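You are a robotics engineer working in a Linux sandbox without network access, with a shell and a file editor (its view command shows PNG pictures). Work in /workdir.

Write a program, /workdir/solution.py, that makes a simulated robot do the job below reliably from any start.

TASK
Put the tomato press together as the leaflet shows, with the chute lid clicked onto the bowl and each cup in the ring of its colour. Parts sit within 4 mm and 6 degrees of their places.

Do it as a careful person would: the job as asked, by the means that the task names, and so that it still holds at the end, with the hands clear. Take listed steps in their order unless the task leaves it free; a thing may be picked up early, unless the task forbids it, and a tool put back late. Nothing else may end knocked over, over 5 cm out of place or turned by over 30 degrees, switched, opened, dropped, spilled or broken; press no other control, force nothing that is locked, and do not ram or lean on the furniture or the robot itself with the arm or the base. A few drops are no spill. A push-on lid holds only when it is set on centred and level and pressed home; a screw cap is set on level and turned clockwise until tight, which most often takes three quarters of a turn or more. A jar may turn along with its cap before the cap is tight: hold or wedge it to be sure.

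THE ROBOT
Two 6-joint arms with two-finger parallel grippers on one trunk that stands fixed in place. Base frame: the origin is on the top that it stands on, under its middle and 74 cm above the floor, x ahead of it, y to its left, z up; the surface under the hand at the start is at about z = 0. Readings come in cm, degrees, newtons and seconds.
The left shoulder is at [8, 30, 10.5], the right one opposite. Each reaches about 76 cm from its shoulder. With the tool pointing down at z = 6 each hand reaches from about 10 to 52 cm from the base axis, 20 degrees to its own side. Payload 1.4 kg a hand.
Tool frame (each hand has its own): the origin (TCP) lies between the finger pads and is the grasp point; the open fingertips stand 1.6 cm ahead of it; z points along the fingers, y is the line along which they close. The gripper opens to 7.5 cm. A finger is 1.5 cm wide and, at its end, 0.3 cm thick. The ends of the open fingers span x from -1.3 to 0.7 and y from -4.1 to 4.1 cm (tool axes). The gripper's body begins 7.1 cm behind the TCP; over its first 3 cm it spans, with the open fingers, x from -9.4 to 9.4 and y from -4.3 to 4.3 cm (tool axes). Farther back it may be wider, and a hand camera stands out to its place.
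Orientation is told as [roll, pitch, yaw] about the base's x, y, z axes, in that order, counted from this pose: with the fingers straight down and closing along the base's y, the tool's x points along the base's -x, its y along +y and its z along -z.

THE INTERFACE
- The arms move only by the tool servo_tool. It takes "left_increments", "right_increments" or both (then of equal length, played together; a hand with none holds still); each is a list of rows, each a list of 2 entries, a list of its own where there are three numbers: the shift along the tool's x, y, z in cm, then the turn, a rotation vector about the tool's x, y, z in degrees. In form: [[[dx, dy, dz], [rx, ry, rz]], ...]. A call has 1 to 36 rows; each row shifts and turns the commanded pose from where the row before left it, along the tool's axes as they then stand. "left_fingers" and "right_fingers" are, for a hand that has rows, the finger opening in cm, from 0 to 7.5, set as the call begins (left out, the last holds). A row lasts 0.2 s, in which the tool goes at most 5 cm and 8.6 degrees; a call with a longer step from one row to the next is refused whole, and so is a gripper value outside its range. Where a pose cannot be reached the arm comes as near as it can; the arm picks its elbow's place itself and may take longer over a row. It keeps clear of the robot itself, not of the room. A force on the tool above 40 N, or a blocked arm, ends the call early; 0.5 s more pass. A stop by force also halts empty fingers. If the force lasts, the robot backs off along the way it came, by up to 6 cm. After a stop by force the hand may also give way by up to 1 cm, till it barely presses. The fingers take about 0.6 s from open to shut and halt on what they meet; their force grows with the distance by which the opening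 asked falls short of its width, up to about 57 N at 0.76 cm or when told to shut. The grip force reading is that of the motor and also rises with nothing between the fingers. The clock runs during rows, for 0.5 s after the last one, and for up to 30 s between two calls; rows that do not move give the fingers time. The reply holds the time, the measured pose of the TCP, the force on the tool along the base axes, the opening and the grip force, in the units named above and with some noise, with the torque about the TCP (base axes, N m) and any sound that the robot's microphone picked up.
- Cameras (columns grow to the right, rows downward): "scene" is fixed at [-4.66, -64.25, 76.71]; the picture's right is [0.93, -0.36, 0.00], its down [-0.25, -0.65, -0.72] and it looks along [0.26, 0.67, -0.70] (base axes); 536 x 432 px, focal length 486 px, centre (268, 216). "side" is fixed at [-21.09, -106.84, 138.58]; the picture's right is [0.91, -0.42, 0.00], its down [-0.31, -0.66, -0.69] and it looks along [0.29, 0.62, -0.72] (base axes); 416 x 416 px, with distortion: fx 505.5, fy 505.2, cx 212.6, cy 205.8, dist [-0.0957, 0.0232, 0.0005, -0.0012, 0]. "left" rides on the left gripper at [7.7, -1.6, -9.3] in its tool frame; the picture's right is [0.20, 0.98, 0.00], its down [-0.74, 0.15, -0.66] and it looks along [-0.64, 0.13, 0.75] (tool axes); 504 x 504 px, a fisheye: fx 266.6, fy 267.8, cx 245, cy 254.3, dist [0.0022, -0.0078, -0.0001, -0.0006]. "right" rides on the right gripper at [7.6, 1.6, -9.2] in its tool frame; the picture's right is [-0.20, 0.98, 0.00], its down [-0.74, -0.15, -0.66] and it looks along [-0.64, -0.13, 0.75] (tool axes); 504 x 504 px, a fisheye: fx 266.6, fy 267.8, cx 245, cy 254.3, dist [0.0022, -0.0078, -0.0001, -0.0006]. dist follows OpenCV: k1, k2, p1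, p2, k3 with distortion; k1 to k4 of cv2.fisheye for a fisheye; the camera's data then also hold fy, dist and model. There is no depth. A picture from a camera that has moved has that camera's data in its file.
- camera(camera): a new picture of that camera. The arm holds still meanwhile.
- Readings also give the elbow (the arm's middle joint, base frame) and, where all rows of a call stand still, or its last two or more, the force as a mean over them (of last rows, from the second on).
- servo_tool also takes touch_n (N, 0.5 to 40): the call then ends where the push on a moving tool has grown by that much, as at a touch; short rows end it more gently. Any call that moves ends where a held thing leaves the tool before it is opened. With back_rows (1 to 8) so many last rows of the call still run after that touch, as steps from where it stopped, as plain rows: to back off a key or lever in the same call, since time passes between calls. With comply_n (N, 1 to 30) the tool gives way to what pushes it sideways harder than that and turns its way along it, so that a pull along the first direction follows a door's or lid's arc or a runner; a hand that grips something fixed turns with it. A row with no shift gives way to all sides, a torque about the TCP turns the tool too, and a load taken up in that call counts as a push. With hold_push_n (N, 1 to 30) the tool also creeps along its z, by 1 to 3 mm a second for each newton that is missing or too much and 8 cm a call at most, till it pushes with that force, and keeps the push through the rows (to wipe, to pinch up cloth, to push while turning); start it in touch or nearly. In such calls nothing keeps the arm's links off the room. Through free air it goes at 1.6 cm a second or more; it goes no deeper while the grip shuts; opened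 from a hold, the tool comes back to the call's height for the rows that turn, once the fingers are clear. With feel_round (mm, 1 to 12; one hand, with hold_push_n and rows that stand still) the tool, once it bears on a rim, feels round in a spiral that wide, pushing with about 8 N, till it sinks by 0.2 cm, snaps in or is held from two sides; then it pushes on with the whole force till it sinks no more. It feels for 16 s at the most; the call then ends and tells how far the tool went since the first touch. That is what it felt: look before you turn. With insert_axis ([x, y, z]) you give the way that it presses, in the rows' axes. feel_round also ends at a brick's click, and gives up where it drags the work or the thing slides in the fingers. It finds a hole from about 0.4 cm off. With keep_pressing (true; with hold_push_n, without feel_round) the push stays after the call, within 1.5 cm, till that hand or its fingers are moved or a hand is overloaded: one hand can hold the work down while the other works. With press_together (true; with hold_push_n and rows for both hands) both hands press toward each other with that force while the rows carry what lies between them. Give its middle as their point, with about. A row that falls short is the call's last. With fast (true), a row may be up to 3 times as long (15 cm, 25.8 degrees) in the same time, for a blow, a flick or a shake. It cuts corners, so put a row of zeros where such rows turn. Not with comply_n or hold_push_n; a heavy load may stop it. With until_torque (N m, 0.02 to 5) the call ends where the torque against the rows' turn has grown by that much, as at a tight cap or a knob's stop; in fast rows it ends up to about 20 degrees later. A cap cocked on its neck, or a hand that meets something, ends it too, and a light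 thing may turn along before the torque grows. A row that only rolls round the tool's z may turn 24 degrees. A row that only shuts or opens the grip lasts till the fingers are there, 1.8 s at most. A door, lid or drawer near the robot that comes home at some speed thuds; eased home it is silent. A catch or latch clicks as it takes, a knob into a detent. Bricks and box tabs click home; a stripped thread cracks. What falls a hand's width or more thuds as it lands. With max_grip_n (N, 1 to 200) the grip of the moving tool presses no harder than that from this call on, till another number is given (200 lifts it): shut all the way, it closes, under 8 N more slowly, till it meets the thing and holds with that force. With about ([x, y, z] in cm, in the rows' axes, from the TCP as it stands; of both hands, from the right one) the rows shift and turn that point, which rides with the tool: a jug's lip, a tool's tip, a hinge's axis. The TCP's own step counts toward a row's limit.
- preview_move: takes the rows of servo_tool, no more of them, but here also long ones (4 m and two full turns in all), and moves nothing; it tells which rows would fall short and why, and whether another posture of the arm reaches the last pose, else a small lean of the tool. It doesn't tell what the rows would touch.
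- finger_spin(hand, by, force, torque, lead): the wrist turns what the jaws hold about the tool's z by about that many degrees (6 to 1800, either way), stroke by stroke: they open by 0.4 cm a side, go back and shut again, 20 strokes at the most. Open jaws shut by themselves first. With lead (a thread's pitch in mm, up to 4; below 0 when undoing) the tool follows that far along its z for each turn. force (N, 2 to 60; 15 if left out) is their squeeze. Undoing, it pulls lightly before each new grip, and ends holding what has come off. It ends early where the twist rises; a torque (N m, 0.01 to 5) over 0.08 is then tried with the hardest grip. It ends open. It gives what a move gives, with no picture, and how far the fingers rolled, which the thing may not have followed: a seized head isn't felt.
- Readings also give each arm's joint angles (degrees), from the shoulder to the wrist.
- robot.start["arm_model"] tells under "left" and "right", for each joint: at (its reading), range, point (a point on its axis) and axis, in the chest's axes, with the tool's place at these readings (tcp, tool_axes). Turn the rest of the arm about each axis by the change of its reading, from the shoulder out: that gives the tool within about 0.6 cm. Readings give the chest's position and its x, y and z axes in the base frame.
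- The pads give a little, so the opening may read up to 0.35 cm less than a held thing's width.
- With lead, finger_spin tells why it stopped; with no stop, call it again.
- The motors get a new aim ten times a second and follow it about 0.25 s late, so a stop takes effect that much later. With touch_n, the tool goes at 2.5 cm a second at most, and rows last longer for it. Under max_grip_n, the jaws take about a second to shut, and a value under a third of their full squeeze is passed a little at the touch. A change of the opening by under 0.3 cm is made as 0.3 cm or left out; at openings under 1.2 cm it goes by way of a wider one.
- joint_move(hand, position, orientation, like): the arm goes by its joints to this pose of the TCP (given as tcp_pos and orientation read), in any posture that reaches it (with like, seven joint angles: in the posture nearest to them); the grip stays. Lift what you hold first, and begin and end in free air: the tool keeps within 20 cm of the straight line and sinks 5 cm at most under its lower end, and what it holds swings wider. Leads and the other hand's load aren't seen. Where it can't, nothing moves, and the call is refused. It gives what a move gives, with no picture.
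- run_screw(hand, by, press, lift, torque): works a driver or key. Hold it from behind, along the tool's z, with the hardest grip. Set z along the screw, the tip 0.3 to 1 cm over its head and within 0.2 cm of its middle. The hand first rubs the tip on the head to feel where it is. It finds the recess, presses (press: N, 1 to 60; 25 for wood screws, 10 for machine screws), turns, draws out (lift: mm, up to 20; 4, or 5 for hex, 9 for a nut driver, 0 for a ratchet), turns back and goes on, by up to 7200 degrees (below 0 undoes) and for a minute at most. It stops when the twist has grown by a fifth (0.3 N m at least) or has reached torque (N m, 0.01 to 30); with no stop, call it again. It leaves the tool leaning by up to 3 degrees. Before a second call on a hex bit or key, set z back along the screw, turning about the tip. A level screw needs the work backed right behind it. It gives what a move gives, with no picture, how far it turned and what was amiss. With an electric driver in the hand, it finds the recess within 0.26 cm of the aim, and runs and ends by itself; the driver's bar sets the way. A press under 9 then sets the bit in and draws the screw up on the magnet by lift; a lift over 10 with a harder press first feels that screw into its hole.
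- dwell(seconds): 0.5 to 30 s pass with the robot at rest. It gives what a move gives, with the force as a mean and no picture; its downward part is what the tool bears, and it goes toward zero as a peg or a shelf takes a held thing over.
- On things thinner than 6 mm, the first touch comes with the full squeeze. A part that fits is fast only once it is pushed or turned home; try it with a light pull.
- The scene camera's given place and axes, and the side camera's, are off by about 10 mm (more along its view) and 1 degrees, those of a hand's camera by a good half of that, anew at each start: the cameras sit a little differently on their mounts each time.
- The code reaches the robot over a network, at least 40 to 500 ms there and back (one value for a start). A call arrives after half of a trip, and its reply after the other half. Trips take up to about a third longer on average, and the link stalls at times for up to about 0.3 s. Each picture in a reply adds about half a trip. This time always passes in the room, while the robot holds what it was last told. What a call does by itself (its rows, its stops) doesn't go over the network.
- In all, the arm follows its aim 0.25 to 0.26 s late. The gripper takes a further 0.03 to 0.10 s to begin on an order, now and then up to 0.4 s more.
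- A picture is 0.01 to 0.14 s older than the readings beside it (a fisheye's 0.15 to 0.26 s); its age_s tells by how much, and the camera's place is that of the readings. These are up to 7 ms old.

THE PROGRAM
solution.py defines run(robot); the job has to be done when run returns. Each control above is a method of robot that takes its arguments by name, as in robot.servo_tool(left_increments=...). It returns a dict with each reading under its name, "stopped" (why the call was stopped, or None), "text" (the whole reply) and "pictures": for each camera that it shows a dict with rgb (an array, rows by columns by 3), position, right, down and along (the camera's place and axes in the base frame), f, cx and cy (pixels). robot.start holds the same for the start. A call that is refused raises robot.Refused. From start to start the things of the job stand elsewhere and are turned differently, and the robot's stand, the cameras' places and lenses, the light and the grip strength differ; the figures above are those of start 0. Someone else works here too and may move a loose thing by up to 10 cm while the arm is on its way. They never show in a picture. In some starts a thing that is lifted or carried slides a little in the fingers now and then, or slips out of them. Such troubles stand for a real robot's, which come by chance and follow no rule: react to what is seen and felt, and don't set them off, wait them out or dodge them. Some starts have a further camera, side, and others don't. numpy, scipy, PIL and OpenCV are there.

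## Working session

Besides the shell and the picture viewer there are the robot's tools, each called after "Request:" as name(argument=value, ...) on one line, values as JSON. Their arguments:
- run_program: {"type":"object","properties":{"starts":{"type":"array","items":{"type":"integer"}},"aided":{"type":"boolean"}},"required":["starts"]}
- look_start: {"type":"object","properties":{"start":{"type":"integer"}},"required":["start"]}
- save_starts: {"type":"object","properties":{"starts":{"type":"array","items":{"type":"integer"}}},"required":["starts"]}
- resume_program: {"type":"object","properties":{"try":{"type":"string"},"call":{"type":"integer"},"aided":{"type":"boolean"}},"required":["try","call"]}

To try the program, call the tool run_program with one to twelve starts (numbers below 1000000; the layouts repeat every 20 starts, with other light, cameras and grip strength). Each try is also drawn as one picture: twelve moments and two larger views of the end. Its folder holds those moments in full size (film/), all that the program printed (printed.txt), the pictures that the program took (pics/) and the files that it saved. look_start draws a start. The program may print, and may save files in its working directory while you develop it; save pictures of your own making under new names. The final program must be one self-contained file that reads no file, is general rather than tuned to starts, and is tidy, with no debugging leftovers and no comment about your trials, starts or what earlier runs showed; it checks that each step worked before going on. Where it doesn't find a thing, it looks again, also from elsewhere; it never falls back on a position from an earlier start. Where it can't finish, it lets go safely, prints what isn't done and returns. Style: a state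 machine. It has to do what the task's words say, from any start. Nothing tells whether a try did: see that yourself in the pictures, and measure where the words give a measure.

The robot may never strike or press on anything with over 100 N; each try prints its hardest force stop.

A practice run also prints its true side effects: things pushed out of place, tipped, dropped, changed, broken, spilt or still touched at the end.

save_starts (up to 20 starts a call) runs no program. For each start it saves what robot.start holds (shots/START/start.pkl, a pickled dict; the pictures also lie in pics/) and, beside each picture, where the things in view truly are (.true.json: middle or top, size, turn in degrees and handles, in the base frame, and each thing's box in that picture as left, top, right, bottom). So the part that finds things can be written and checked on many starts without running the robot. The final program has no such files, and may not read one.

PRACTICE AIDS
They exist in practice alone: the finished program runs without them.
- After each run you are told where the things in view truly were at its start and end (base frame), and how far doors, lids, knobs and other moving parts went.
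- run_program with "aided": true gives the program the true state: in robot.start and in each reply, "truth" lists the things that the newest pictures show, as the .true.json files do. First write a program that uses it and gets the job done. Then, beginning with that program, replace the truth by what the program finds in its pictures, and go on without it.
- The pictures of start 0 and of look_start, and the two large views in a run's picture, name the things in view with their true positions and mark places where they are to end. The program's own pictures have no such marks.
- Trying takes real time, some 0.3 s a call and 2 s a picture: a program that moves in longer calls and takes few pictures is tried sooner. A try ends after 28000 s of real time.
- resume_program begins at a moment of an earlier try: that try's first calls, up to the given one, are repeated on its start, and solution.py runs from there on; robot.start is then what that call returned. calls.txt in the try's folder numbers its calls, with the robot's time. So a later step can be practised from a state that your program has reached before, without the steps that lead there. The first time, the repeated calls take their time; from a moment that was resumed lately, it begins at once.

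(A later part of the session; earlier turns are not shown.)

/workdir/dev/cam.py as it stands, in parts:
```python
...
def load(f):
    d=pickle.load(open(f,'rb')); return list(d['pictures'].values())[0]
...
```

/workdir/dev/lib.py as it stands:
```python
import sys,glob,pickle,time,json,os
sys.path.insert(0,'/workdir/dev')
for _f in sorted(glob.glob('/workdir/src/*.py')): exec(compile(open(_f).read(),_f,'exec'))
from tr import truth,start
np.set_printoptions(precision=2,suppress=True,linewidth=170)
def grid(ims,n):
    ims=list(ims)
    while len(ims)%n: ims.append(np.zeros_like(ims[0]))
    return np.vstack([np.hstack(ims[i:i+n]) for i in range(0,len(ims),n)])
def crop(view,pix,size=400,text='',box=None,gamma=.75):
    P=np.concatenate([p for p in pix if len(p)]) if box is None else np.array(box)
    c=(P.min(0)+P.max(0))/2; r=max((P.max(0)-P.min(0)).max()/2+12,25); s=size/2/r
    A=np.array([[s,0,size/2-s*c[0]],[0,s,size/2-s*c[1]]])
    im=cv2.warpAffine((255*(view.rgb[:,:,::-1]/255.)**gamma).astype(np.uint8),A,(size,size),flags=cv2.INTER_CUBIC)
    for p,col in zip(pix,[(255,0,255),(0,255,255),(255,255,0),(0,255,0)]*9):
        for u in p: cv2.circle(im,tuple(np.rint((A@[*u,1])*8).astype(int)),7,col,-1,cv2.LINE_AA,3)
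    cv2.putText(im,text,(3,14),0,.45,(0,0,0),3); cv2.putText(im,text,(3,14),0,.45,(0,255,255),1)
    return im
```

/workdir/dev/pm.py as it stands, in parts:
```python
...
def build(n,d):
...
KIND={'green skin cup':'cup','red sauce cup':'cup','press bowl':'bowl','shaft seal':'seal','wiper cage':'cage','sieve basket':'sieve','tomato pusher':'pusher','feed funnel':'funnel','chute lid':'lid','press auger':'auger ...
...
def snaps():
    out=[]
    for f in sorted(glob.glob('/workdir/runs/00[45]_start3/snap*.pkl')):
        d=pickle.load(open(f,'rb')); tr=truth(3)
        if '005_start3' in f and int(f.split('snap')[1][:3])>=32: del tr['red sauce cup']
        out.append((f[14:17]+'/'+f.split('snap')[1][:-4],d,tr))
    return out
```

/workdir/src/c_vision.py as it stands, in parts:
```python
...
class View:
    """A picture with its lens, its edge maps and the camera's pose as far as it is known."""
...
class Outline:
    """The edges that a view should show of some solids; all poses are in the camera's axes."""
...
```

```bash
cd /workdir/dev; cat fing.py bundle.py t2.py t3.py x1.py; python3 t3.py
```

```text
from pm import *
import kin
F0=dict(xt=0.41,yt=.24,yi0=0.0,wt=1.3,xk=.56,yk=.64,zk=-1.25,yik=.0,bk=-2.6,xn=.58,yn=2.33,zn=-5.4,yin=.18,bn=-5.2,zh=-6.15,ybk=.05,ybn=.25)
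def fbuild(d,w):
    g=type('G',(),d); out=[]
    for s in (-1,1):
        tip=[(g.xt,g.yi0,1.6),(g.xt,g.yt,1.6),(g.xt-g.wt,g.yi0,1.6),(g.xt-g.wt,g.yt,1.6)]
        kink=[(g.xk,g.yik,g.zk),(g.xk,g.yk,g.zk),(g.bk,g.yik,g.zk),(g.bk,g.yk,g.zk)]
        knee=[(g.xn,g.yin,g.zn),(g.xn,g.yn,g.zn),(g.bn,g.yin,g.zn),(g.bn,g.yn,g.zn)]
        for c in (tip+kink,kink+knee): out.append(Hull((np.array(c)+[0,w/2,0])*[1,s,1]))
        for H in out[-2:]:
            k=(np.abs(H.tangents[:,2])>.1)|(H.points[:,2]>1); H.points,H.tangents,H.n0,H.n1=H.points[k],H.tangents[k],H.n0[k],H.n1[k]
        out.append(box((g.bn,g.xn),(s*(w/2+g.yin),s*(w/2+g.yn)),(-7.5,g.zn-.001),drawn=False))
    out.append(box((-9,.1),(-4.6,4.6),(-12,-6.3),drawn=False))
    return out
NOM={h:pose(np.array([[.203*s,.979,0],[-.7385,.153*s,-.6565],[-.643,.1335*s,.7542]]).T,[7.72,-1.58*s,-9.3]) for h,s in (('left',1),('right',-1))}
for M in NOM.values():
    u,_,vt=np.linalg.svd(M[:3,:3]); M[:3,:3]=u@vt
def dimjac(v,M,o,S,Sp,eps):
    eye=inv(M)[:3,3]; p0=all_edges(S,eye)[0]; out=[]
    for S2,e in zip(Sp,eps):
        p=all_edges(S2,eye)[0]
        out.append(((v.project(apply(M,p[o.ids]))-o.pixels)*o.normals).sum(1)/e if p.shape==p0.shape else np.zeros(len(o.ids)))
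    return np.array(out).T
if __name__=='__main__':
    G=[]
    for s in range(20):
        st=start(s)
        for h in ('left','right'):
            vs=[(View(st['pictures'][h]),7.5)]
            if s==3: vs=[(View(d['pictures'][h]),d[h+'_gripper_width']) for t,d,_ in snaps() if 'fing' in t and d['hand']==h]+vs
            G.append([h,vs,None,s])
    d=dict(F0); keys=[k for k in d if k not in('yi0','ybk','ybn')]
    sp=carry(sigmas(.5,.5,.5,.6,.6,.6),np.eye(4),inv(NOM['left']))
    for g in G:
        M=inv(NOM[g[0]]); g[2]=locate(g[1][0][0],fbuild(d,7.5),M,carry(sigmas(.5,.5,.5,.6,.6,.6),np.eye(4),M),tries=5,swarm=3000).pose; g[1][0][0].maps=None
    for it in range(8):
        B={w:(fbuild(d,w),[fbuild({**d,k:d[k]+1e-4},w) for k in keys]) for w in {w for g in G for _,w in g[1]}}
        n=len(keys); H=np.zeros((n+6*len(G),)*2); b=np.zeros(len(H)); sg=max(.7,2-.3*it); sc=[]
        H[:n,:n]+=np.eye(n)/.5**2; b[:n]+=np.array([F0[k]-d[k] for k in keys])/.5**2
        for i,(h,vs,M,s) in enumerate(G):
            ix=np.r_[np.arange(n),n+6*i+np.arange(6)]
            K=np.linalg.inv(carry(sigmas(.5,.5,.5,.6,.6,.6),np.eye(4),M)); H[np.ix_(ix[n:],ix[n:])]+=K; b[ix[n:]]-=K@gap(inv(NOM[h]),M)
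            for v,w in vs:
                o=Outline(v,B[w][0],M); off,st=v.edges_across(o.pixels,o.normals,4); t,be=match(off,st,np.zeros(len(off)),sg)
                J=np.c_[dimjac(v,M,o,*B[w],[1e-4]*n),np.einsum('ni,nij->nj',o.normals,o.jacobian)]; W=be*o.weight*o.outline*(4 if s==3 else 1)
                H[np.ix_(ix,ix)]+=J.T@(J*W[:,None]); b[ix]+=J.T@(W*t)
            sc.append((be*o.outline).sum()/o.outline.sum())
        x=np.linalg.solve(H,b)
        for k,e in zip(keys,x): d[k]+=e
        for i,g in enumerate(G): g[2]=nudge(g[2],x[n+6*i:n+6*i+6])
    print({k:round(float(v),2) for k,v in d.items()},np.array(sc))
    E=np.array([np.r_[inv(g[2])[:3,3]-NOM[g[0]][:3,3],gap(NOM[g[0]],inv(g[2]))[3:]] for g in G]); print(E[::2].mean(0),E[1::2].mean(0),E.std(0)); print(E[6:8])
    pickle.dump((d,{(g[3],g[0]):inv(g[2]) for g in G}),open('fing.pkl','wb'))
    cv2.imwrite('../out/a.png',grid([crop(v,[(lambda o:o.pixels[o.outline])(Outline(v,fbuild(d,w),G[i][2]))],480) for i,j in ((6,0),(6,3),(7,1),(4,0)) for v,w in [G[i][1][j]]],4))
from fing import *
FD,MOUNT=pickle.load(open('fing.pkl','rb'))
D=pickle.load(open('dims.pkl','rb')) if os.path.exists('dims.pkl') and 'fresh' not in sys.argv else {}
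D={k:{a:D.get(k,{}).get(a,b) for a,b in D0[k].items()} for k in D0}
FIX={'h':.03,'ztip':.03,'px':.03,'py':.03,'rp':.2,'dp':.01}
names=list(KIND); tr0=truth(3); OP={n:tpose(tr0[n]) for n in names}
V=[]
for tag,d,tr in snaps():
    if 'fing' in tag or tag[:7] in('004/019','004/039','004/040','004/041','004/042','004/043','004/044','004/035','004/036','004/037','004/034','004/027','004/028'): continue
    h=d['hand']; v=View(d['pictures'][h]); nm=inv(pose(kin.rpy2R(d[h+'_orientation']),d[h+'_tcp_pos']))@v.pose
    tool=pose(kin.rpy2R(d[h+'_orientation']),d[h+'_tcp_pos'])
    V.append(dict(tag=tag,v=v,h=h,d=d,tool=tool,C0=tool@MOUNT[3,h],names=[n for n in names if n in tr],fb=(fbuild(FD,d[h+'_gripper_width']),inv(MOUNT[3,h]))))
class Group:
    drawn=True
def world(S,ns):
    out=[]
    for n in ns:
        for s in S[KIND[n]]:
            c=type(s).__new__(type(s)); c.__dict__.update(s.__dict__); c.frame=OP[n]@s.frame; out.append(c)
    return out
S={k:build(k,D[k]) for k in D}
old=pickle.load(open('views.pkl','rb')) if os.path.exists('views.pkl') and 'fresh' not in sys.argv and 'reloc' not in sys.argv else {}
for w in V:
    if w['tag'] in old: w['C']=old[w['tag']]['C']; continue
    M=inv(w['C0']); sp=carry(sigmas(.6,.6,.6,2,2,2),inv(MOUNT[3,w['h']]),M)
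    ns=[n for n in w['names'] if np.linalg.norm(OP[n][:3,3]-w['C0'][:3,3])<40]
    w['C']=inv(locate(w['v'],world(S,ns),M,sp,[w['fb']],swarm=4000,tries=4).pose); w['v'].maps=None
keys=[(k,a) for k in D for a in D[k]]; nd=len(keys); no=3*len(names); N=nd+no+6*len(V)
for it,sg in enumerate([2.5,2.5,2,2,1.5,1.2,1,.8,.8] if 'fresh' in sys.argv else [1.6,1.3,1,.8,.8]):
    S={k:build(k,D[k]) for k in D}; Sp={k:[build(k,{**D[k],a:D[k][a]+1e-4}) for a in D[k]] for k in D}
    H=np.zeros((N,N)); b=np.zeros(N)
    for i,(k,a) in enumerate(keys):
        s=FIX.get(a,8 if a in('sa','st','ph') else .3); H[i,i]+=1/s**2; b[i]+=(D0[k][a]-D[k][a])/s**2
    for j,n in enumerate(names):
        ix=nd+3*j+np.arange(3); K=1/np.array([.04,.04,.3])**2; H[ix,ix]+=K; b[ix]-=K*gap(tpose(tr0[n]),OP[n])[[0,1,5]]
    for i,w in enumerate(V):
        iv=nd+no+6*i+np.arange(6); Ci=inv(w['C']); v=w['v']
        K=np.linalg.inv(carry(sigmas(1,1,1,3,3,3),inv(MOUNT[3,w['h']]),np.eye(4))); H[np.ix_(iv,iv)]+=K; b[iv]-=K@gap(w['C0'],w['C'])
        w['sc']={}; w['info']=np.zeros((6,6))
        for n in w['names']:
            M=Ci@OP[n]; k=KIND[n]
            if np.linalg.norm(M[:3,3])>42: continue
            o=Outline(v,S[k],M,[w['fb']]+[(S[KIND[m]],Ci@OP[m]) for m in w['names'] if m!=n])
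            if len(o.ids)<15: continue
            off,st=v.edges_across(o.pixels,o.normals,2*sg+1); t,be=match(off,st,np.zeros(len(off)),sg)
            Jp=np.einsum('ni,nij->nj',o.normals,o.jacobian); Jc=-Jp@carried(np.eye(4),M)
            J=np.c_[dimjac(v,M,o,S[k],Sp[k],[1e-4]*99),Jp[:,[0,1,5]],Jc]; W=be*o.weight
            ix=np.r_[[keys.index((k,a)) for a in D[k]],nd+3*names.index(n)+np.arange(3),iv]
            H[np.ix_(ix,ix)]+=J.T@(J*W[:,None]); b[ix]+=J.T@(W*t); w['sc'][k]=round(float(be.mean()),2); w['info']+=Jc.T@(Jc*W[:,None])
    x=np.linalg.solve(H,b)*1.3
    for (k,a),e in zip(keys,x): D[k][a]+=e
    for j,n in enumerate(names): e=x[nd+3*j:][:3]; OP[n]=nudge(OP[n],[e[0],e[1],0,0,0,e[2]])
    for i,w in enumerate(V): w['C']=nudge(w['C'],x[nd+no+6*i:][:6])
pickle.dump(D,open('dims.pkl','wb')); pickle.dump({w['tag']:{k:w[k] for k in('C','C0','tool','h','info','sc')}|{'OP':OP,'q':w['d'][w['h']+'_joint angles'],'cmd':w['d']['cmd']} for w in V},open('views.pkl','wb'))
for k in D: print(k,' '.join(f'{a}={v:.2f}' for a,v in D[k].items()))
print([np.round(gap(tpose(tr0[n]),OP[n])[[0,1,5]],2).tolist() for n in names])
print('low',[(w['tag'],round(np.mean(list(w['sc'].values()) or [0]),2)) for w in V if np.mean(list(w['sc'].values()) or [0])<.5])
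from pm import *
D=pickle.load(open('dims.pkl','rb')); W=pickle.load(open('views.pkl','rb')); S={k:build(k,D[k]) for k in D}; ims=[]
SN={t[:7]:(t,d) for t,d,tr in snaps()}
size=int(sys.argv[1])
for a in sys.argv[2:]:
    tag,d=SN[a[:7]]; v=View(d['pictures'][d['hand']]); w=W[tag]; nm=[k for k in KIND if k.endswith(a[8:] or tag.split('_')[1].replace('stair','base'))][0]
    ims.append(crop(v,[Outline(v,S[KIND[nm]],inv(w['C'])@w['OP'][nm]).pixels],size,tag))
cv2.imwrite('/workdir/out/a.png',grid(ims,2000//size))
from fing import *
FD,MOUNT=pickle.load(open('fing.pkl','rb')); W=pickle.load(open('views.pkl','rb'))
for tag,w in W.items():
    h=w['h']; Tt=w['C']@inv(MOUNT[3,h]); q=kin.ik(h,w['tool'])[0]; qt=kin.ik(h,Tt)[0]; qc=kin.ik(h,w['cmd'])[0]
    if 'stair' in tag and int(tag[4:7])%2: continue
    print(tag[:11],h[0],np.round(q).astype(int),'dp',Tt[:3,3]-w['tool'][:3,3],'dr',rotvec(Tt[:3,:3]@w['tool'][:3,:3].T),'dq',qt-q,'s',''.join('+' if x>0 else '-' for x in qc-q),'%.2f'%np.sqrt(np.trace(np.linalg.inv(w['info']+1e-6*np.eye(6))[3:,3:])))
import sys; sys.path.insert(0,'/workdir/dev')
from rob import *
def run(robot):
    b=Bot(robot); tr=truth(3); C=cyls(tr)
    Q=lambda h: np.delete(b.last[h+'_joint angles'],2)
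    park={h:fk(h,[-35,-15,95,55,90,0]) for h in SIDE}
    for h in SIDE:
        jm(b,h,park[h]); print(b.last['t'],Q(h)-ik(h,park[h])[0])
    h='left'
    X=np.array([36,19,9])
    for d,e,a in [(17,70,None),(14,50,None),(14,25,None),(22,60,10),(15,40,-70),(15,40,20)]:
        v=view(h,X,d,e,C,a); print(d,e,None if v is None else v[2:])
        if v: go(b,h,v[1],C); shot(b,h,'base')
    B=T(Rz(-20)@Ry(-32)@R0,[41,17,22]); print(ik(h,B),clear(h,B,C))
    go(b,h,B,C); q0=ik(h,B)[0]; log=[]
    seq=list(np.arange(0,3.01,.2))+list(np.arange(2.8,-3.01,-.2))+list(np.arange(-2.8,1,.2))
    for i,a in enumerate(seq):
        M=fk(h,q0+a); b.last=robot.servo_tool(left_increments=b.rows(b.cmd[h],M)); b.cmd[h]=M; odd(b.last)
        log.append(np.r_[a,ik(h,b.pose(h))[0]-q0,b.last[h+'_force']])
        if i%3==0: shot(b,h,'stair')
    np.save('stair.npy',log)
    go(b,h,park[h],C)
    h='right'
    for nme in ['green skin cup','red sauce cup','press auger','tomato press base']:
        X=np.array(tr[nme]['centre'])
        L=[(11,80,None),(11,50,None),(12,25,None)]
        if 'base' in nme: X=X+[3,0,3]; L=[(15,50,70),(15,15,80),(22,35,45)]
        if 'auger' in nme: L=[(11,85,None),(13,55,80),(14,30,80)]
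        for d,e,a in L:
            v=view(h,X,d,e,C,a)
            print(nme,d,e,None if v is None else v[2:])
            if v: go(b,h,v[1],C); shot(b,h,nme.split()[-1])
    for h in SIDE:
        go(b,h,fk(h,[-45,-15,85,20,90,0]),C)
        for w in (7.5,5,2.5,0):
            b.last=robot.servo_tool(**{h+'_increments':[[[0,0,0],[0,0,0]]]*4,h+'_fingers':w}); print(b.last[h+'_gripper_width'],b.last[h+'_grasp_force']); shot(b,h,'fing')
004/001_cag l [-28  22  80  71  91  25] dp [-0.24 -0.    0.16] dr [ 0.15 -1.43 -0.51] dq [-0.39 -1.79  2.09 -1.65 -0.65 -0.82] s -+++++ 0.08
004/002_cag l [-28   8 102  50  62 -40] dp [-0.42  0.32  0.23] dr [ 0.55 -1.44 -0.04] dq [-0.94 -1.7   1.71 -1.09 -0.52 -0.96] s +++--- 0.08
004/003_cag l [ -4 -13 133  23 134  40] dp [-0.35 -0.18  0.16] dr [-0.05 -1.03 -0.37] dq [ 0.2  -1.84  1.39 -0.64 -0.21 -0.09] s +-+-++ 0.05
004/004_bow l [-48  30  70  76  97  65] dp [-0.19  0.08  0.1 ] dr [ 0.54 -1.15 -0.56] dq [-0.47 -1.45  2.02 -1.86 -0.58 -0.99] s -+-+-+ 0.11
004/005_bow l [-43  28  74  65  59 -72] dp [-0.56  0.5   0.15] dr [ 0.75 -1.38  0.01] dq [-1.21 -1.48  2.13 -1.5  -0.67 -1.26] s ++++-- 0.09
004/006_bow l [-39   0 125   2  96   4] dp [-0.56  0.03  0.29] dr [ 0.74 -1.17 -0.56] dq [-0.98 -1.77  2.03 -1.7  -1.34 -0.77] s +-+-++ 0.17
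004/007_bas l [-67  24  76  75  92  29] dp [-0.34  0.44 -0.34] dr [-2.04 -2.02 -0.47] dq [-1.81  1.83 -1.56  0.85 -2.79 -2.11] s -+++++ 0.16
004/008_bas l [-60  -6 117  36  93   5] dp [-0.54  0.11  0.15] dr [ 0.64 -1.05 -0.07] dq [-1.43 -1.31  1.23 -1.02 -1.34 -0.91] s +-+-+- 0.13
004/009_bas l [-77 -15 137   9  56 -13] dp [-0.58  0.06  0.16] dr [ 0.99 -0.73 -0.22] dq [-1.68 -0.71  0.79 -0.6  -1.76 -1.06] s --+--- 0.13
004/010_pus l [-22   6 111  67  95 -58] dp [-0.13  0.24  0.07] dr [ 0.03 -2.18  0.04] dq [-1.   -1.97  1.54 -1.67 -0.76 -1.  ] s +++++- 0.05
004/011_pus l [-40 -11 125  49  73 -56] dp [-0.35  0.25  0.21] dr [ 0.71 -1.55 -0.47] dq [-1.41 -1.66  1.14 -0.6  -1.03 -1.72] s --+--+ 0.05
004/012_pus l [-27 -49 152  22 106 -12] dp [-0.56 -0.04  0.29] dr [ 0.61 -1.3  -0.5 ] dq [-1.46 -3.31  0.99  0.61 -1.65 -1.09] s +-+-++ 0.07
004/013_sea l [  0 -15 133  60  90 -52] dp [-0.1   0.09  0.14] dr [-0.23 -1.91 -0.12] dq [-0.48 -2.33  1.16 -0.73 -0.27 -0.6 ] s +-++-- 0.07
004/014_sea l [ -9 -22 138  55  95 -23] dp [-0.17 -0.1   0.14] dr [-0.08 -1.9  -0.54] dq [-0.11 -2.68  1.18 -0.41 -0.49 -0.57] s --+-++ 0.06
004/015_sea l [-36 -28 138  63  67 -63] dp [-0.28  0.33  0.13] dr [ 0.7  -1.84 -0.33] dq [-2.25 -1.76  0.68  0.29 -0.86 -2.73] s +-+-++ 0.07
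004/016_bas l [ 16 -14 107  87  75 -35] dp [-0.1  -0.13 -0.04] dr [-0.43 -2.12  0.17] dq [ 0.54 -2.09  1.31 -1.57  0.17  0.73] s -+--++ 0.16
004/017_bas l [ 10 -23 113  87  62 -62] dp [-0.13 -0.03 -0.24] dr [-0.66 -2.33 -0.2 ] dq [-0.04 -2.48  1.94 -1.76 -0.26 -0.25] s ++--++ 0.26
004/018_bas l [  8 -13  87  87  51 -47] dp [-0.49  0.2   0.01] dr [-0.5  -2.07 -0.35] dq [-0.61 -2.52  2.21 -1.14 -0.54 -1.06] s -++--- 0.34
004/020_fun r [-2 31 73 73 92 53] dp [-0.17  0.29  0.14] dr [-1.35 -2.75  0.1 ] dq [ 0.95 -3.33  4.48 -3.9   1.34  0.76] s -+--++ 907.33
004/021_fun r [  6  13 106  31 106  35] dp [-0.27  0.27  0.61] dr [-1.03 -2.73  0.08] dq [ 1.08 -2.69  2.97 -2.82  1.66  0.16] s +-+-+- 553.87
004/022_fun r [ -2   5 122   9  60 -26] dp [-0.48  0.05  0.67] dr [-0.91 -3.08 -0.85] dq [ 0.64 -3.42  3.64 -3.56  1.64  0.49] s -++--- 0.12
004/023_lid r [ 31  34  59  71 102  36] dp [-0.34  0.73  0.19] dr [-0.5  -2.96 -0.28] dq [ 1.85 -2.34  3.64 -3.22  2.53  1.49] s -+-+++ 0.13
004/024_lid r [ 26  34  65  61  65 -34] dp [-0.32  0.59  0.05] dr [-0.66 -2.86 -0.5 ] dq [ 1.6  -2.83  4.52 -4.49  2.52  1.36] s --+--- 0.10
004/025_lid r [ 17  27  82  56  36 -73] dp [-0.33  0.37 -0.1 ] dr [-0.99 -2.83 -0.44] dq [ 1.25 -3.01  4.39 -5.25  2.21  1.84] s --+--- 0.08
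004/026_cup r [ 53  21  63  62  86 -13] dp [-0.53  0.84  0.34] dr [ 0.84 -2.56 -1.02] dq [ 2.16 -1.33  2.01 -2.93  3.15  1.67] s +++++- 0.19
004/029_cup r [ 14  -4 121  29  66  45] dp [-0.41  0.4   0.34] dr [-1.09 -3.33 -0.68] dq [ 2.05 -3.3   2.71 -2.82  3.13  1.25] s -+-++- 0.08
004/030_cup r [ 31 -39 148  10  97  48] dp [-0.88  0.33  0.92] dr [ 0.46 -2.92 -1.19] dq [ 4.41 -3.63  1.12  0.07  5.52  1.51] s -+-++- 0.08
004/031_cup r [ 19 -30 174 -59  71  27] dp [-0.95  0.06  0.87] dr [ 0.91 -2.48 -0.82] dq [ 2.36 -4.88  1.86  0.47  3.16 -0.31] s ---+-- 0.12
004/032_aug r [ 52 -21 138  25  88  45] dp [-0.5   0.71  0.49] dr [ 0.66 -3.21 -1.37] dq [ 4.25 -1.69  0.89 -1.58  5.3   2.89] s -+-++- 0.09
004/033_aug r [ 83 -27 144  16 130  41] dp [-1.07  0.81  0.61] dr [ 1.84 -1.89 -1.15] dq [ 4.74  1.41 -0.99  0.21  5.47  3.82] s ---+-- 0.12
004/038_gri l [ 10 -18  84  87  40 -57] dp [ 0.28  0.07 -0.03] dr [-0.31 -0.77 -0.02] dq [-0.51 -0.1   0.46 -0.7  -0.4  -0.6 ] s +++-++ 40.13
005/001_bas l [12 13 74 81 91 20] dp [-0.43 -0.07  0.21] dr [-0.45 -1.56 -0.32] dq [ 0.21 -2.46  2.61 -1.77 -0.14 -0.08] s +++-++ 0.11
005/002_bas l [ 12   0  94  64  67 -42] dp [-0.3   0.23  0.13] dr [-0.3  -1.49  0.08] dq [-0.31 -2.06  2.11 -1.48 -0.09 -0.23] s +-+--- 0.13
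005/003_bas l [ 52  -1 102  78 149  83] dp [-0.66 -0.43 -0.03] dr [-1.03 -0.67  0.25] dq [ 1.65 -0.01  0.01  1.98 -0.07  3.73] s ++++++ 0.12
005/004_bas l [22  4 78 81 97 16] dp [-0.63 -0.31  0.21] dr [-0.52 -1.62 -0.58] dq [ 1.11 -2.52  2.41 -1.53  0.31  0.46] s ++-+++ 0.13
005/005_bas l [  2  -1  98  65  48 -63] dp [-0.31  0.18  0.02] dr [-0.29 -1.6  -0.17] dq [-0.49 -1.86  2.1  -1.35 -0.44 -0.74] s --+--- 0.13
005/006_bas l [ 27 -15 109  53 115  34] dp [-0.6  -0.31  0.11] dr [ 0.02 -1.33 -0.29] dq [ 1.69 -1.76  1.54 -0.55  1.31  0.9 ] s +-+-++ 0.15
005/008_sta l [21  5 81 63 91  1] dp [-0.51 -0.03  0.27] dr [-0.43 -1.19 -0.21] dq [ 0.38 -2.11  2.09 -1.25  0.12  0.13] s -+-+-- 0.15
005/010_sta l [22  6 81 64 91  2] dp [-0.47 -0.02  0.28] dr [-0.54 -1.18 -0.15] dq [ 0.29 -2.07  2.04 -1.26  0.02  0.15] s ++++++ 0.15
005/012_sta l [23  7 83 65 92  3] dp [-0.48 -0.05  0.26] dr [-0.58 -1.39 -0.24] dq [ 0.39 -2.3   2.37 -1.57  0.07  0.13] s ++++++ 0.14
005/014_sta l [22  7 82 65 92  2] dp [-0.54 -0.21  0.22] dr [-0.4  -1.28 -0.41] dq [ 0.73 -2.13  2.23 -1.43  0.25  0.24] s ------ 0.15
005/016_sta l [21  7 82 64 91  2] dp [-0.54 -0.17  0.21] dr [-0.27 -1.1  -0.43] dq [ 0.66 -1.96  2.04 -1.2   0.24  0.13] s ------ 0.15
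005/018_sta l [20  6 81 63 90  0] dp [-0.52 -0.19  0.23] dr [-0.3  -1.01 -0.39] dq [ 0.62 -1.84  1.87 -1.08  0.18  0.15] s ------ 0.16
005/020_sta l [19  5 80 62 89 -1] dp [-0.42 -0.13  0.22] dr [-0.24 -0.38 -0.3 ] dq [ 0.35 -1.06  0.8  -0.18 -0.06  0.1 ] s ------ 0.16
005/022_sta l [18  3 78 60 88 -2] dp [-0.41 -0.14  0.34] dr [-0.12 -0.05 -0.04] dq [ 0.41 -0.54 -0.22  0.66  0.15  0.35] s ------ 0.21
005/024_sta l [18  3 78 60 88 -2] dp [-0.33  0.05  0.36] dr [-0.32 -0.24  0.1 ] dq [ 0.01 -0.75  0.08  0.33 -0.11  0.23] s ++++++ 0.21
005/026_sta l [19  4 79 61 89 -1] dp [-0.32  0.02  0.35] dr [-0.35 -0.43 -0.07] dq [ 0.04 -0.93  0.37  0.03 -0.17  0.09] s ++++++ 0.17
005/028_sta l [20  5 80 62 90  0] dp [-0.42 -0.    0.33] dr [-0.48 -0.74 -0.14] dq [ 0.15 -1.48  1.13 -0.51 -0.15  0.11] s ++++++ 0.16
005/029_cup r [ 62  30  81  69  91 -44] dp [-0.51  0.99  0.07] dr [ 1.26 -2.7   0.1 ] dq [ 2.04 -0.79  1.07 -2.55  1.88  1.9 ] s -+-+-- 0.07
005/030_cup r [ 41  -5 118  36  93  26] dp [-0.62  0.75  0.47] dr [ 0.23 -3.33 -0.5 ] dq [ 3.29 -2.13  1.73 -2.    3.78  2.11] s --+-++ 0.05
005/031_cup r [ 71   3 115  53 150  79] dp [-0.81  1.06  0.3 ] dr [ 1.54 -2.47 -0.57] dq [ 2.95  1.96 -1.91  3.66  2.27  6.79] s ++++++ 0.08
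005/032_cup r [ 15  15 102  62  90  23] dp [-0.09  0.43  0.21] dr [-1.34 -2.99  0.14] dq [ 1.86 -2.34  2.   -2.12  2.19  1.63] s -+++-+ 0.17
005/033_cup r [ 17 -14 125  42  65 -33] dp [-0.15  0.03  0.43] dr [-0.56 -3.21 -0.91] dq [ 1.38 -3.29  2.12 -2.29  2.44  1.4 ] s +-+--- 0.17
005/034_cup r [  4  -9 125  56  35 -82] dp [-0.23 -0.1  -0.06] dr [-1.13 -3.09 -0.06] dq [ 0.55 -3.23  2.5  -2.83  1.42  0.67] s -+++-- 0.23
005/035_aug r [ 82   0 122  63  93 -23] dp [-0.69  1.15  0.03] dr [ 2.38 -1.94  0.28] dq [ 2.97 -0.12 -0.37 -1.91  1.47  2.79] s +++-+- 0.17
005/036_aug r [ 51 -29 132  59  69 -34] dp [-0.28  0.81  0.2 ] dr [ 0.94 -3.46 -0.63] dq [ 4.8  -2.2   0.96 -3.06  3.97  4.57] s --++-- 0.16
005/037_aug r [ 66 -28 124  82  89 -10] dp [-0.41  0.93  0.49] dr [ 1.09 -2.18  0.45] dq [ 4.76  0.06 -1.32 -0.55  1.88  4.19] s ++-+++ 0.41
005/038_bas r [ 58  36  48  53  78 -36] dp [-0.77  0.64  0.15] dr [ 1.5  -2.51 -0.8 ] dq [ 1.83 -3.09  6.18 -5.83  2.83  0.94] s -+---- 0.09
005/039_bas r [ 47  23  88   8  60 -12] dp [-0.78  1.09  0.32] dr [-2.52 -2.23 -2.47] dq [ 3.21  0.07 -2.01  2.43  6.59 -0.16] s --+--+ 0.20
005/040_bas r [ 62  30  52  57 100   7] dp [-0.9   0.68  0.19] dr [ 1.44 -2.75 -1.18] dq [ 2.31 -2.46  4.81 -4.6   3.65  1.45] s ++-+++ 0.26
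```

View /workdir/start0/pics/000_scene.png

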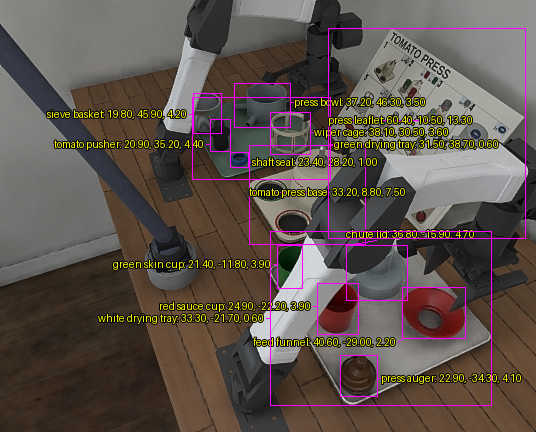

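```bash
cd /workdir; ls runs/005_start3 runs/004_start3 | head -120; ls out; ls runs/003_start12; cat shots/0/pics/*scene*.true.json | head -c 3000
```

```text
runs/004_start3:
calls.txt
film
film.png
pics
printed.txt
snap001_cage.pkl
snap002_cage.pkl
snap003_cage.pkl
snap004_bowl.pkl
snap005_bowl.pkl
snap006_bowl.pkl
snap007_basket.pkl
snap008_basket.pkl
snap009_basket.pkl
snap010_pusher.pkl
snap011_pusher.pkl
snap012_pusher.pkl
snap013_seal.pkl
snap014_seal.pkl
snap015_seal.pkl
snap016_base.pkl
snap017_base.pkl
snap018_base.pkl
snap019_base.pkl
snap020_funnel.pkl
snap021_funnel.pkl
snap022_funnel.pkl
snap023_lid.pkl
snap024_lid.pkl
snap025_lid.pkl
snap026_cup.pkl
snap027_cup.pkl
snap028_cup.pkl
snap029_cup.pkl
snap030_cup.pkl
snap031_cup.pkl
snap032_auger.pkl
snap033_auger.pkl
snap034_auger.pkl
snap035_base.pkl
snap036_base.pkl
snap037_base.pkl
snap038_grip.pkl
snap039_grip.pkl
snap040_grip.pkl
snap041_grip.pkl
snap042_grip.pkl
snap043_grip.pkl
snap044_grip.pkl
solution.py

runs/005_start3:
calls.txt
film
film.png
pics
printed.txt
snap001_base.pkl
snap002_base.pkl
snap003_base.pkl
snap004_base.pkl
snap005_base.pkl
snap006_base.pkl
snap007_stair.pkl
snap008_stair.pkl
snap009_stair.pkl
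snap010_stair.pkl
snap011_stair.pkl
snap012_stair.pkl
snap013_stair.pkl
snap014_stair.pkl
snap015_stair.pkl
snap016_stair.pkl
snap017_stair.pkl
snap018_stair.pkl
snap019_stair.pkl
snap020_stair.pkl
snap021_stair.pkl
snap022_stair.pkl
snap023_stair.pkl
snap024_stair.pkl
snap025_stair.pkl
snap026_stair.pkl
snap027_stair.pkl
snap028_stair.pkl
snap029_cup.pkl
snap030_cup.pkl
snap031_cup.pkl
snap032_cup.pkl
snap033_cup.pkl
snap034_cup.pkl
snap035_auger.pkl
snap036_auger.pkl
snap037_auger.pkl
snap038_base.pkl
snap039_base.pkl
snap040_base.pkl
snap041_fing.pkl
snap042_fing.pkl
snap043_fing.pkl
snap044_fing.pkl
snap045_fing.pkl
snap046_fing.pkl
snap047_fing.pkl
snap048_fing.pkl
solution.py
stair.npy
a.png
b.png
c.png
scene0.png
scene1.png
scene2.png
scene3.png
calls.txt
film
film.png
pics
printed.txt
snap001_left.pkl
snap002_left.pkl
snap003_left.pkl
snap004_left.pkl
snap005_left.pkl
snap006_left.pkl
snap007_left.pkl
snap008_left.pkl
snap009_left.pkl
snap010_left.pkl
snap011_left.pkl
snap012_left.pkl
snap013_left.pkl
solution.py
{"time_s": 0.0, "things": [{"name": "tomato press base", "centre": [33.2, 8.8, 7.5], "size": [21.0, 22.0, 15.0], "yaw": -86.0, "tilt": 0, "foot_top_z": [0.0, 15.0], "box": [249, 145, 365, 244]}, {"name": "green skin cup", "centre": [21.4, -11.8, 3.9], "size": [6.9, 6.7, 7.0], "yaw": 87.0, "tilt": 0, "foot_top_z": [0.4, 7.4], "box": [277, 245, 302, 288]}, {"name": "red sauce cup", "centre": [24.9, -22.2, 3.9], "size": [6.9, 6.7, 7.0], "yaw": -86.0, "tilt": 0, "foot_top_z": [0.4, 7.4], "box": [317, 283, 358, 334]}, {"name": "press bowl", "centre": [37.2, 46.3, 3.5], "size": [11.0, 15.3, 6.2], "yaw": -86.0, "tilt": 0, "foot_top_z": [0.4, 6.6], "box": [234, 83, 290, 127]}, {"name": "shaft seal", "centre": [23.4, 28.2, 1.0], "size": [4.4, 4.4, 1.2], "yaw": -86.0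, "tilt": 0, "foot_top_z": [0.4, 1.6], "box": [230, 152, 248, 167]}, {"name": "wiper cage", "centre": [38.1, 30.5, 3.6], "size": [10.1, 10.1, 6.4], "yaw": 17.0, "tilt": 0, "foot_top_z": [0.4, 6.8], "box": [270, 112, 310, 154]}, {"name": "sieve basket", "centre": [19.8, 45.9, 4.2], "size": [8.9, 8.9, 7.6], "yaw": -115.0, "tilt": 0, "foot_top_z": [0.4, 8.0], "box": [193, 93, 221, 133]}, {"name": "press auger", "centre": [22.9, -34.3, 4.1], "size": [5.8, 5.8, 7.4], "yaw": -12.0, "tilt": 0, "foot_top_z": [0.4, 7.8], "box": [340, 355, 377, 396]}, {"name": "feed funnel", "centre": [40.6, -29.0, 2.2], "size": [10.8, 10.8, 3.6], "yaw": -86.0, "tilt": 0, "foot_top_z": [0.4, 4.0], "box": [402, 287, 465, 338]}, {"name": "tomato pusher", "centre": [20.9, 35.2, 4.4], "size": [5.1, 5.1, 7.9], "yaw": 107.0, "tilt": 0, "foot_top_z": [0.4, 8.3], "box": [210, 119, 230, 151]}, {"name": "chute lid", "centre": [36.8, -15.9, 4.7], "size": [11.8, 11.8, 8.5], "yaw": 91.0, "tilt": 0, "foot_top_z": [0.4, 8.9], "box": [346, 245, 407, 300]}, {"name": "white drying tray", "centre": [33.3, -21.7, 0.6], "size": [31.0, 30.0, 1.2], "yaw": -86.0, "tilt": 0, "foot_top_z": [0.0, 1.2], "box": [270, 231, 491, 405]}, {"name": "green drying tray", "centre": [31.5, 38.7, 0.6], "size": [31.0, 30.0, 1.2], "yaw": -86.0, "tilt": 0, "foot_top_z": [0.0, 1.2], "box": [192, 97, 330, 179]}, {"name": "press leaflet", "centre": [60.4, 10.5, 13.3], "size": [42.0, 19.3, 26.5], "yaw": -86.0, "tilt": 0, "foot_top_z": [0.0, 26.5], "box": [328, 28, 525, 238]}]}
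```

```bash
cd /workdir/dev; cat > t4.py <<'EOF'
from pm import *
D=pickle.load(open('dims.pkl','rb')); W=pickle.load(open('views.pkl','rb')); S={k:build(k,D[k]) for k in D}; ims=[]
SN={t[:7]:(t,d) for t,d,tr in snaps()}
size=int(sys.argv[1])
for a in sys.argv[2:]:
    tag,d=SN[a[:7]]; v=View(d['pictures'][d['hand']]); w=W[tag]; nm=[k for k in KIND if k.endswith(a[8:] or tag.split('_')[1].replace('stair','base'))][0]
    px=Outline(v,S[KIND[nm]],inv(w['C'])@w['OP'][nm]).pixels
    ims.append(crop(v,[],size,tag,box=px,gamma=.65))
cv2.imwrite('/workdir/out/a.png',grid(ims,2000//size))
EOF
python3 t4.py 400 004/001 004/002 004/003 004/004 004/005 004/006 004/008 004/009 004/010 004/011 004/013 004/014 004/021 004/022 004/023 004/025 005/030 005/035 005/036 004/033; cp ../out/a.png ../out/b.png;  python3 t4.py 660 005/001 005/002 005/003 005/006 005/038 005/039
```

```text
Traceback (most recent call last):
  File "/workdir/dev/t4.py", line 8, in <module>
    ims.append(crop(v,[],size,tag,box=px,gamma=.65))
               ~~~~^^^^^^^^^^^^^^^^^^^^^^^^^^^^^^^^
  File "/workdir/dev/lib.py", line 12, in crop
    c=(P.min(0)+P.max(0))/2; r=max((P.max(0)-P.min(0)).max()/2+12,25); s=size/2/r
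       ~~~~~^^^
ValueError: zero-size array to reduction operation minimum which has no identity
```

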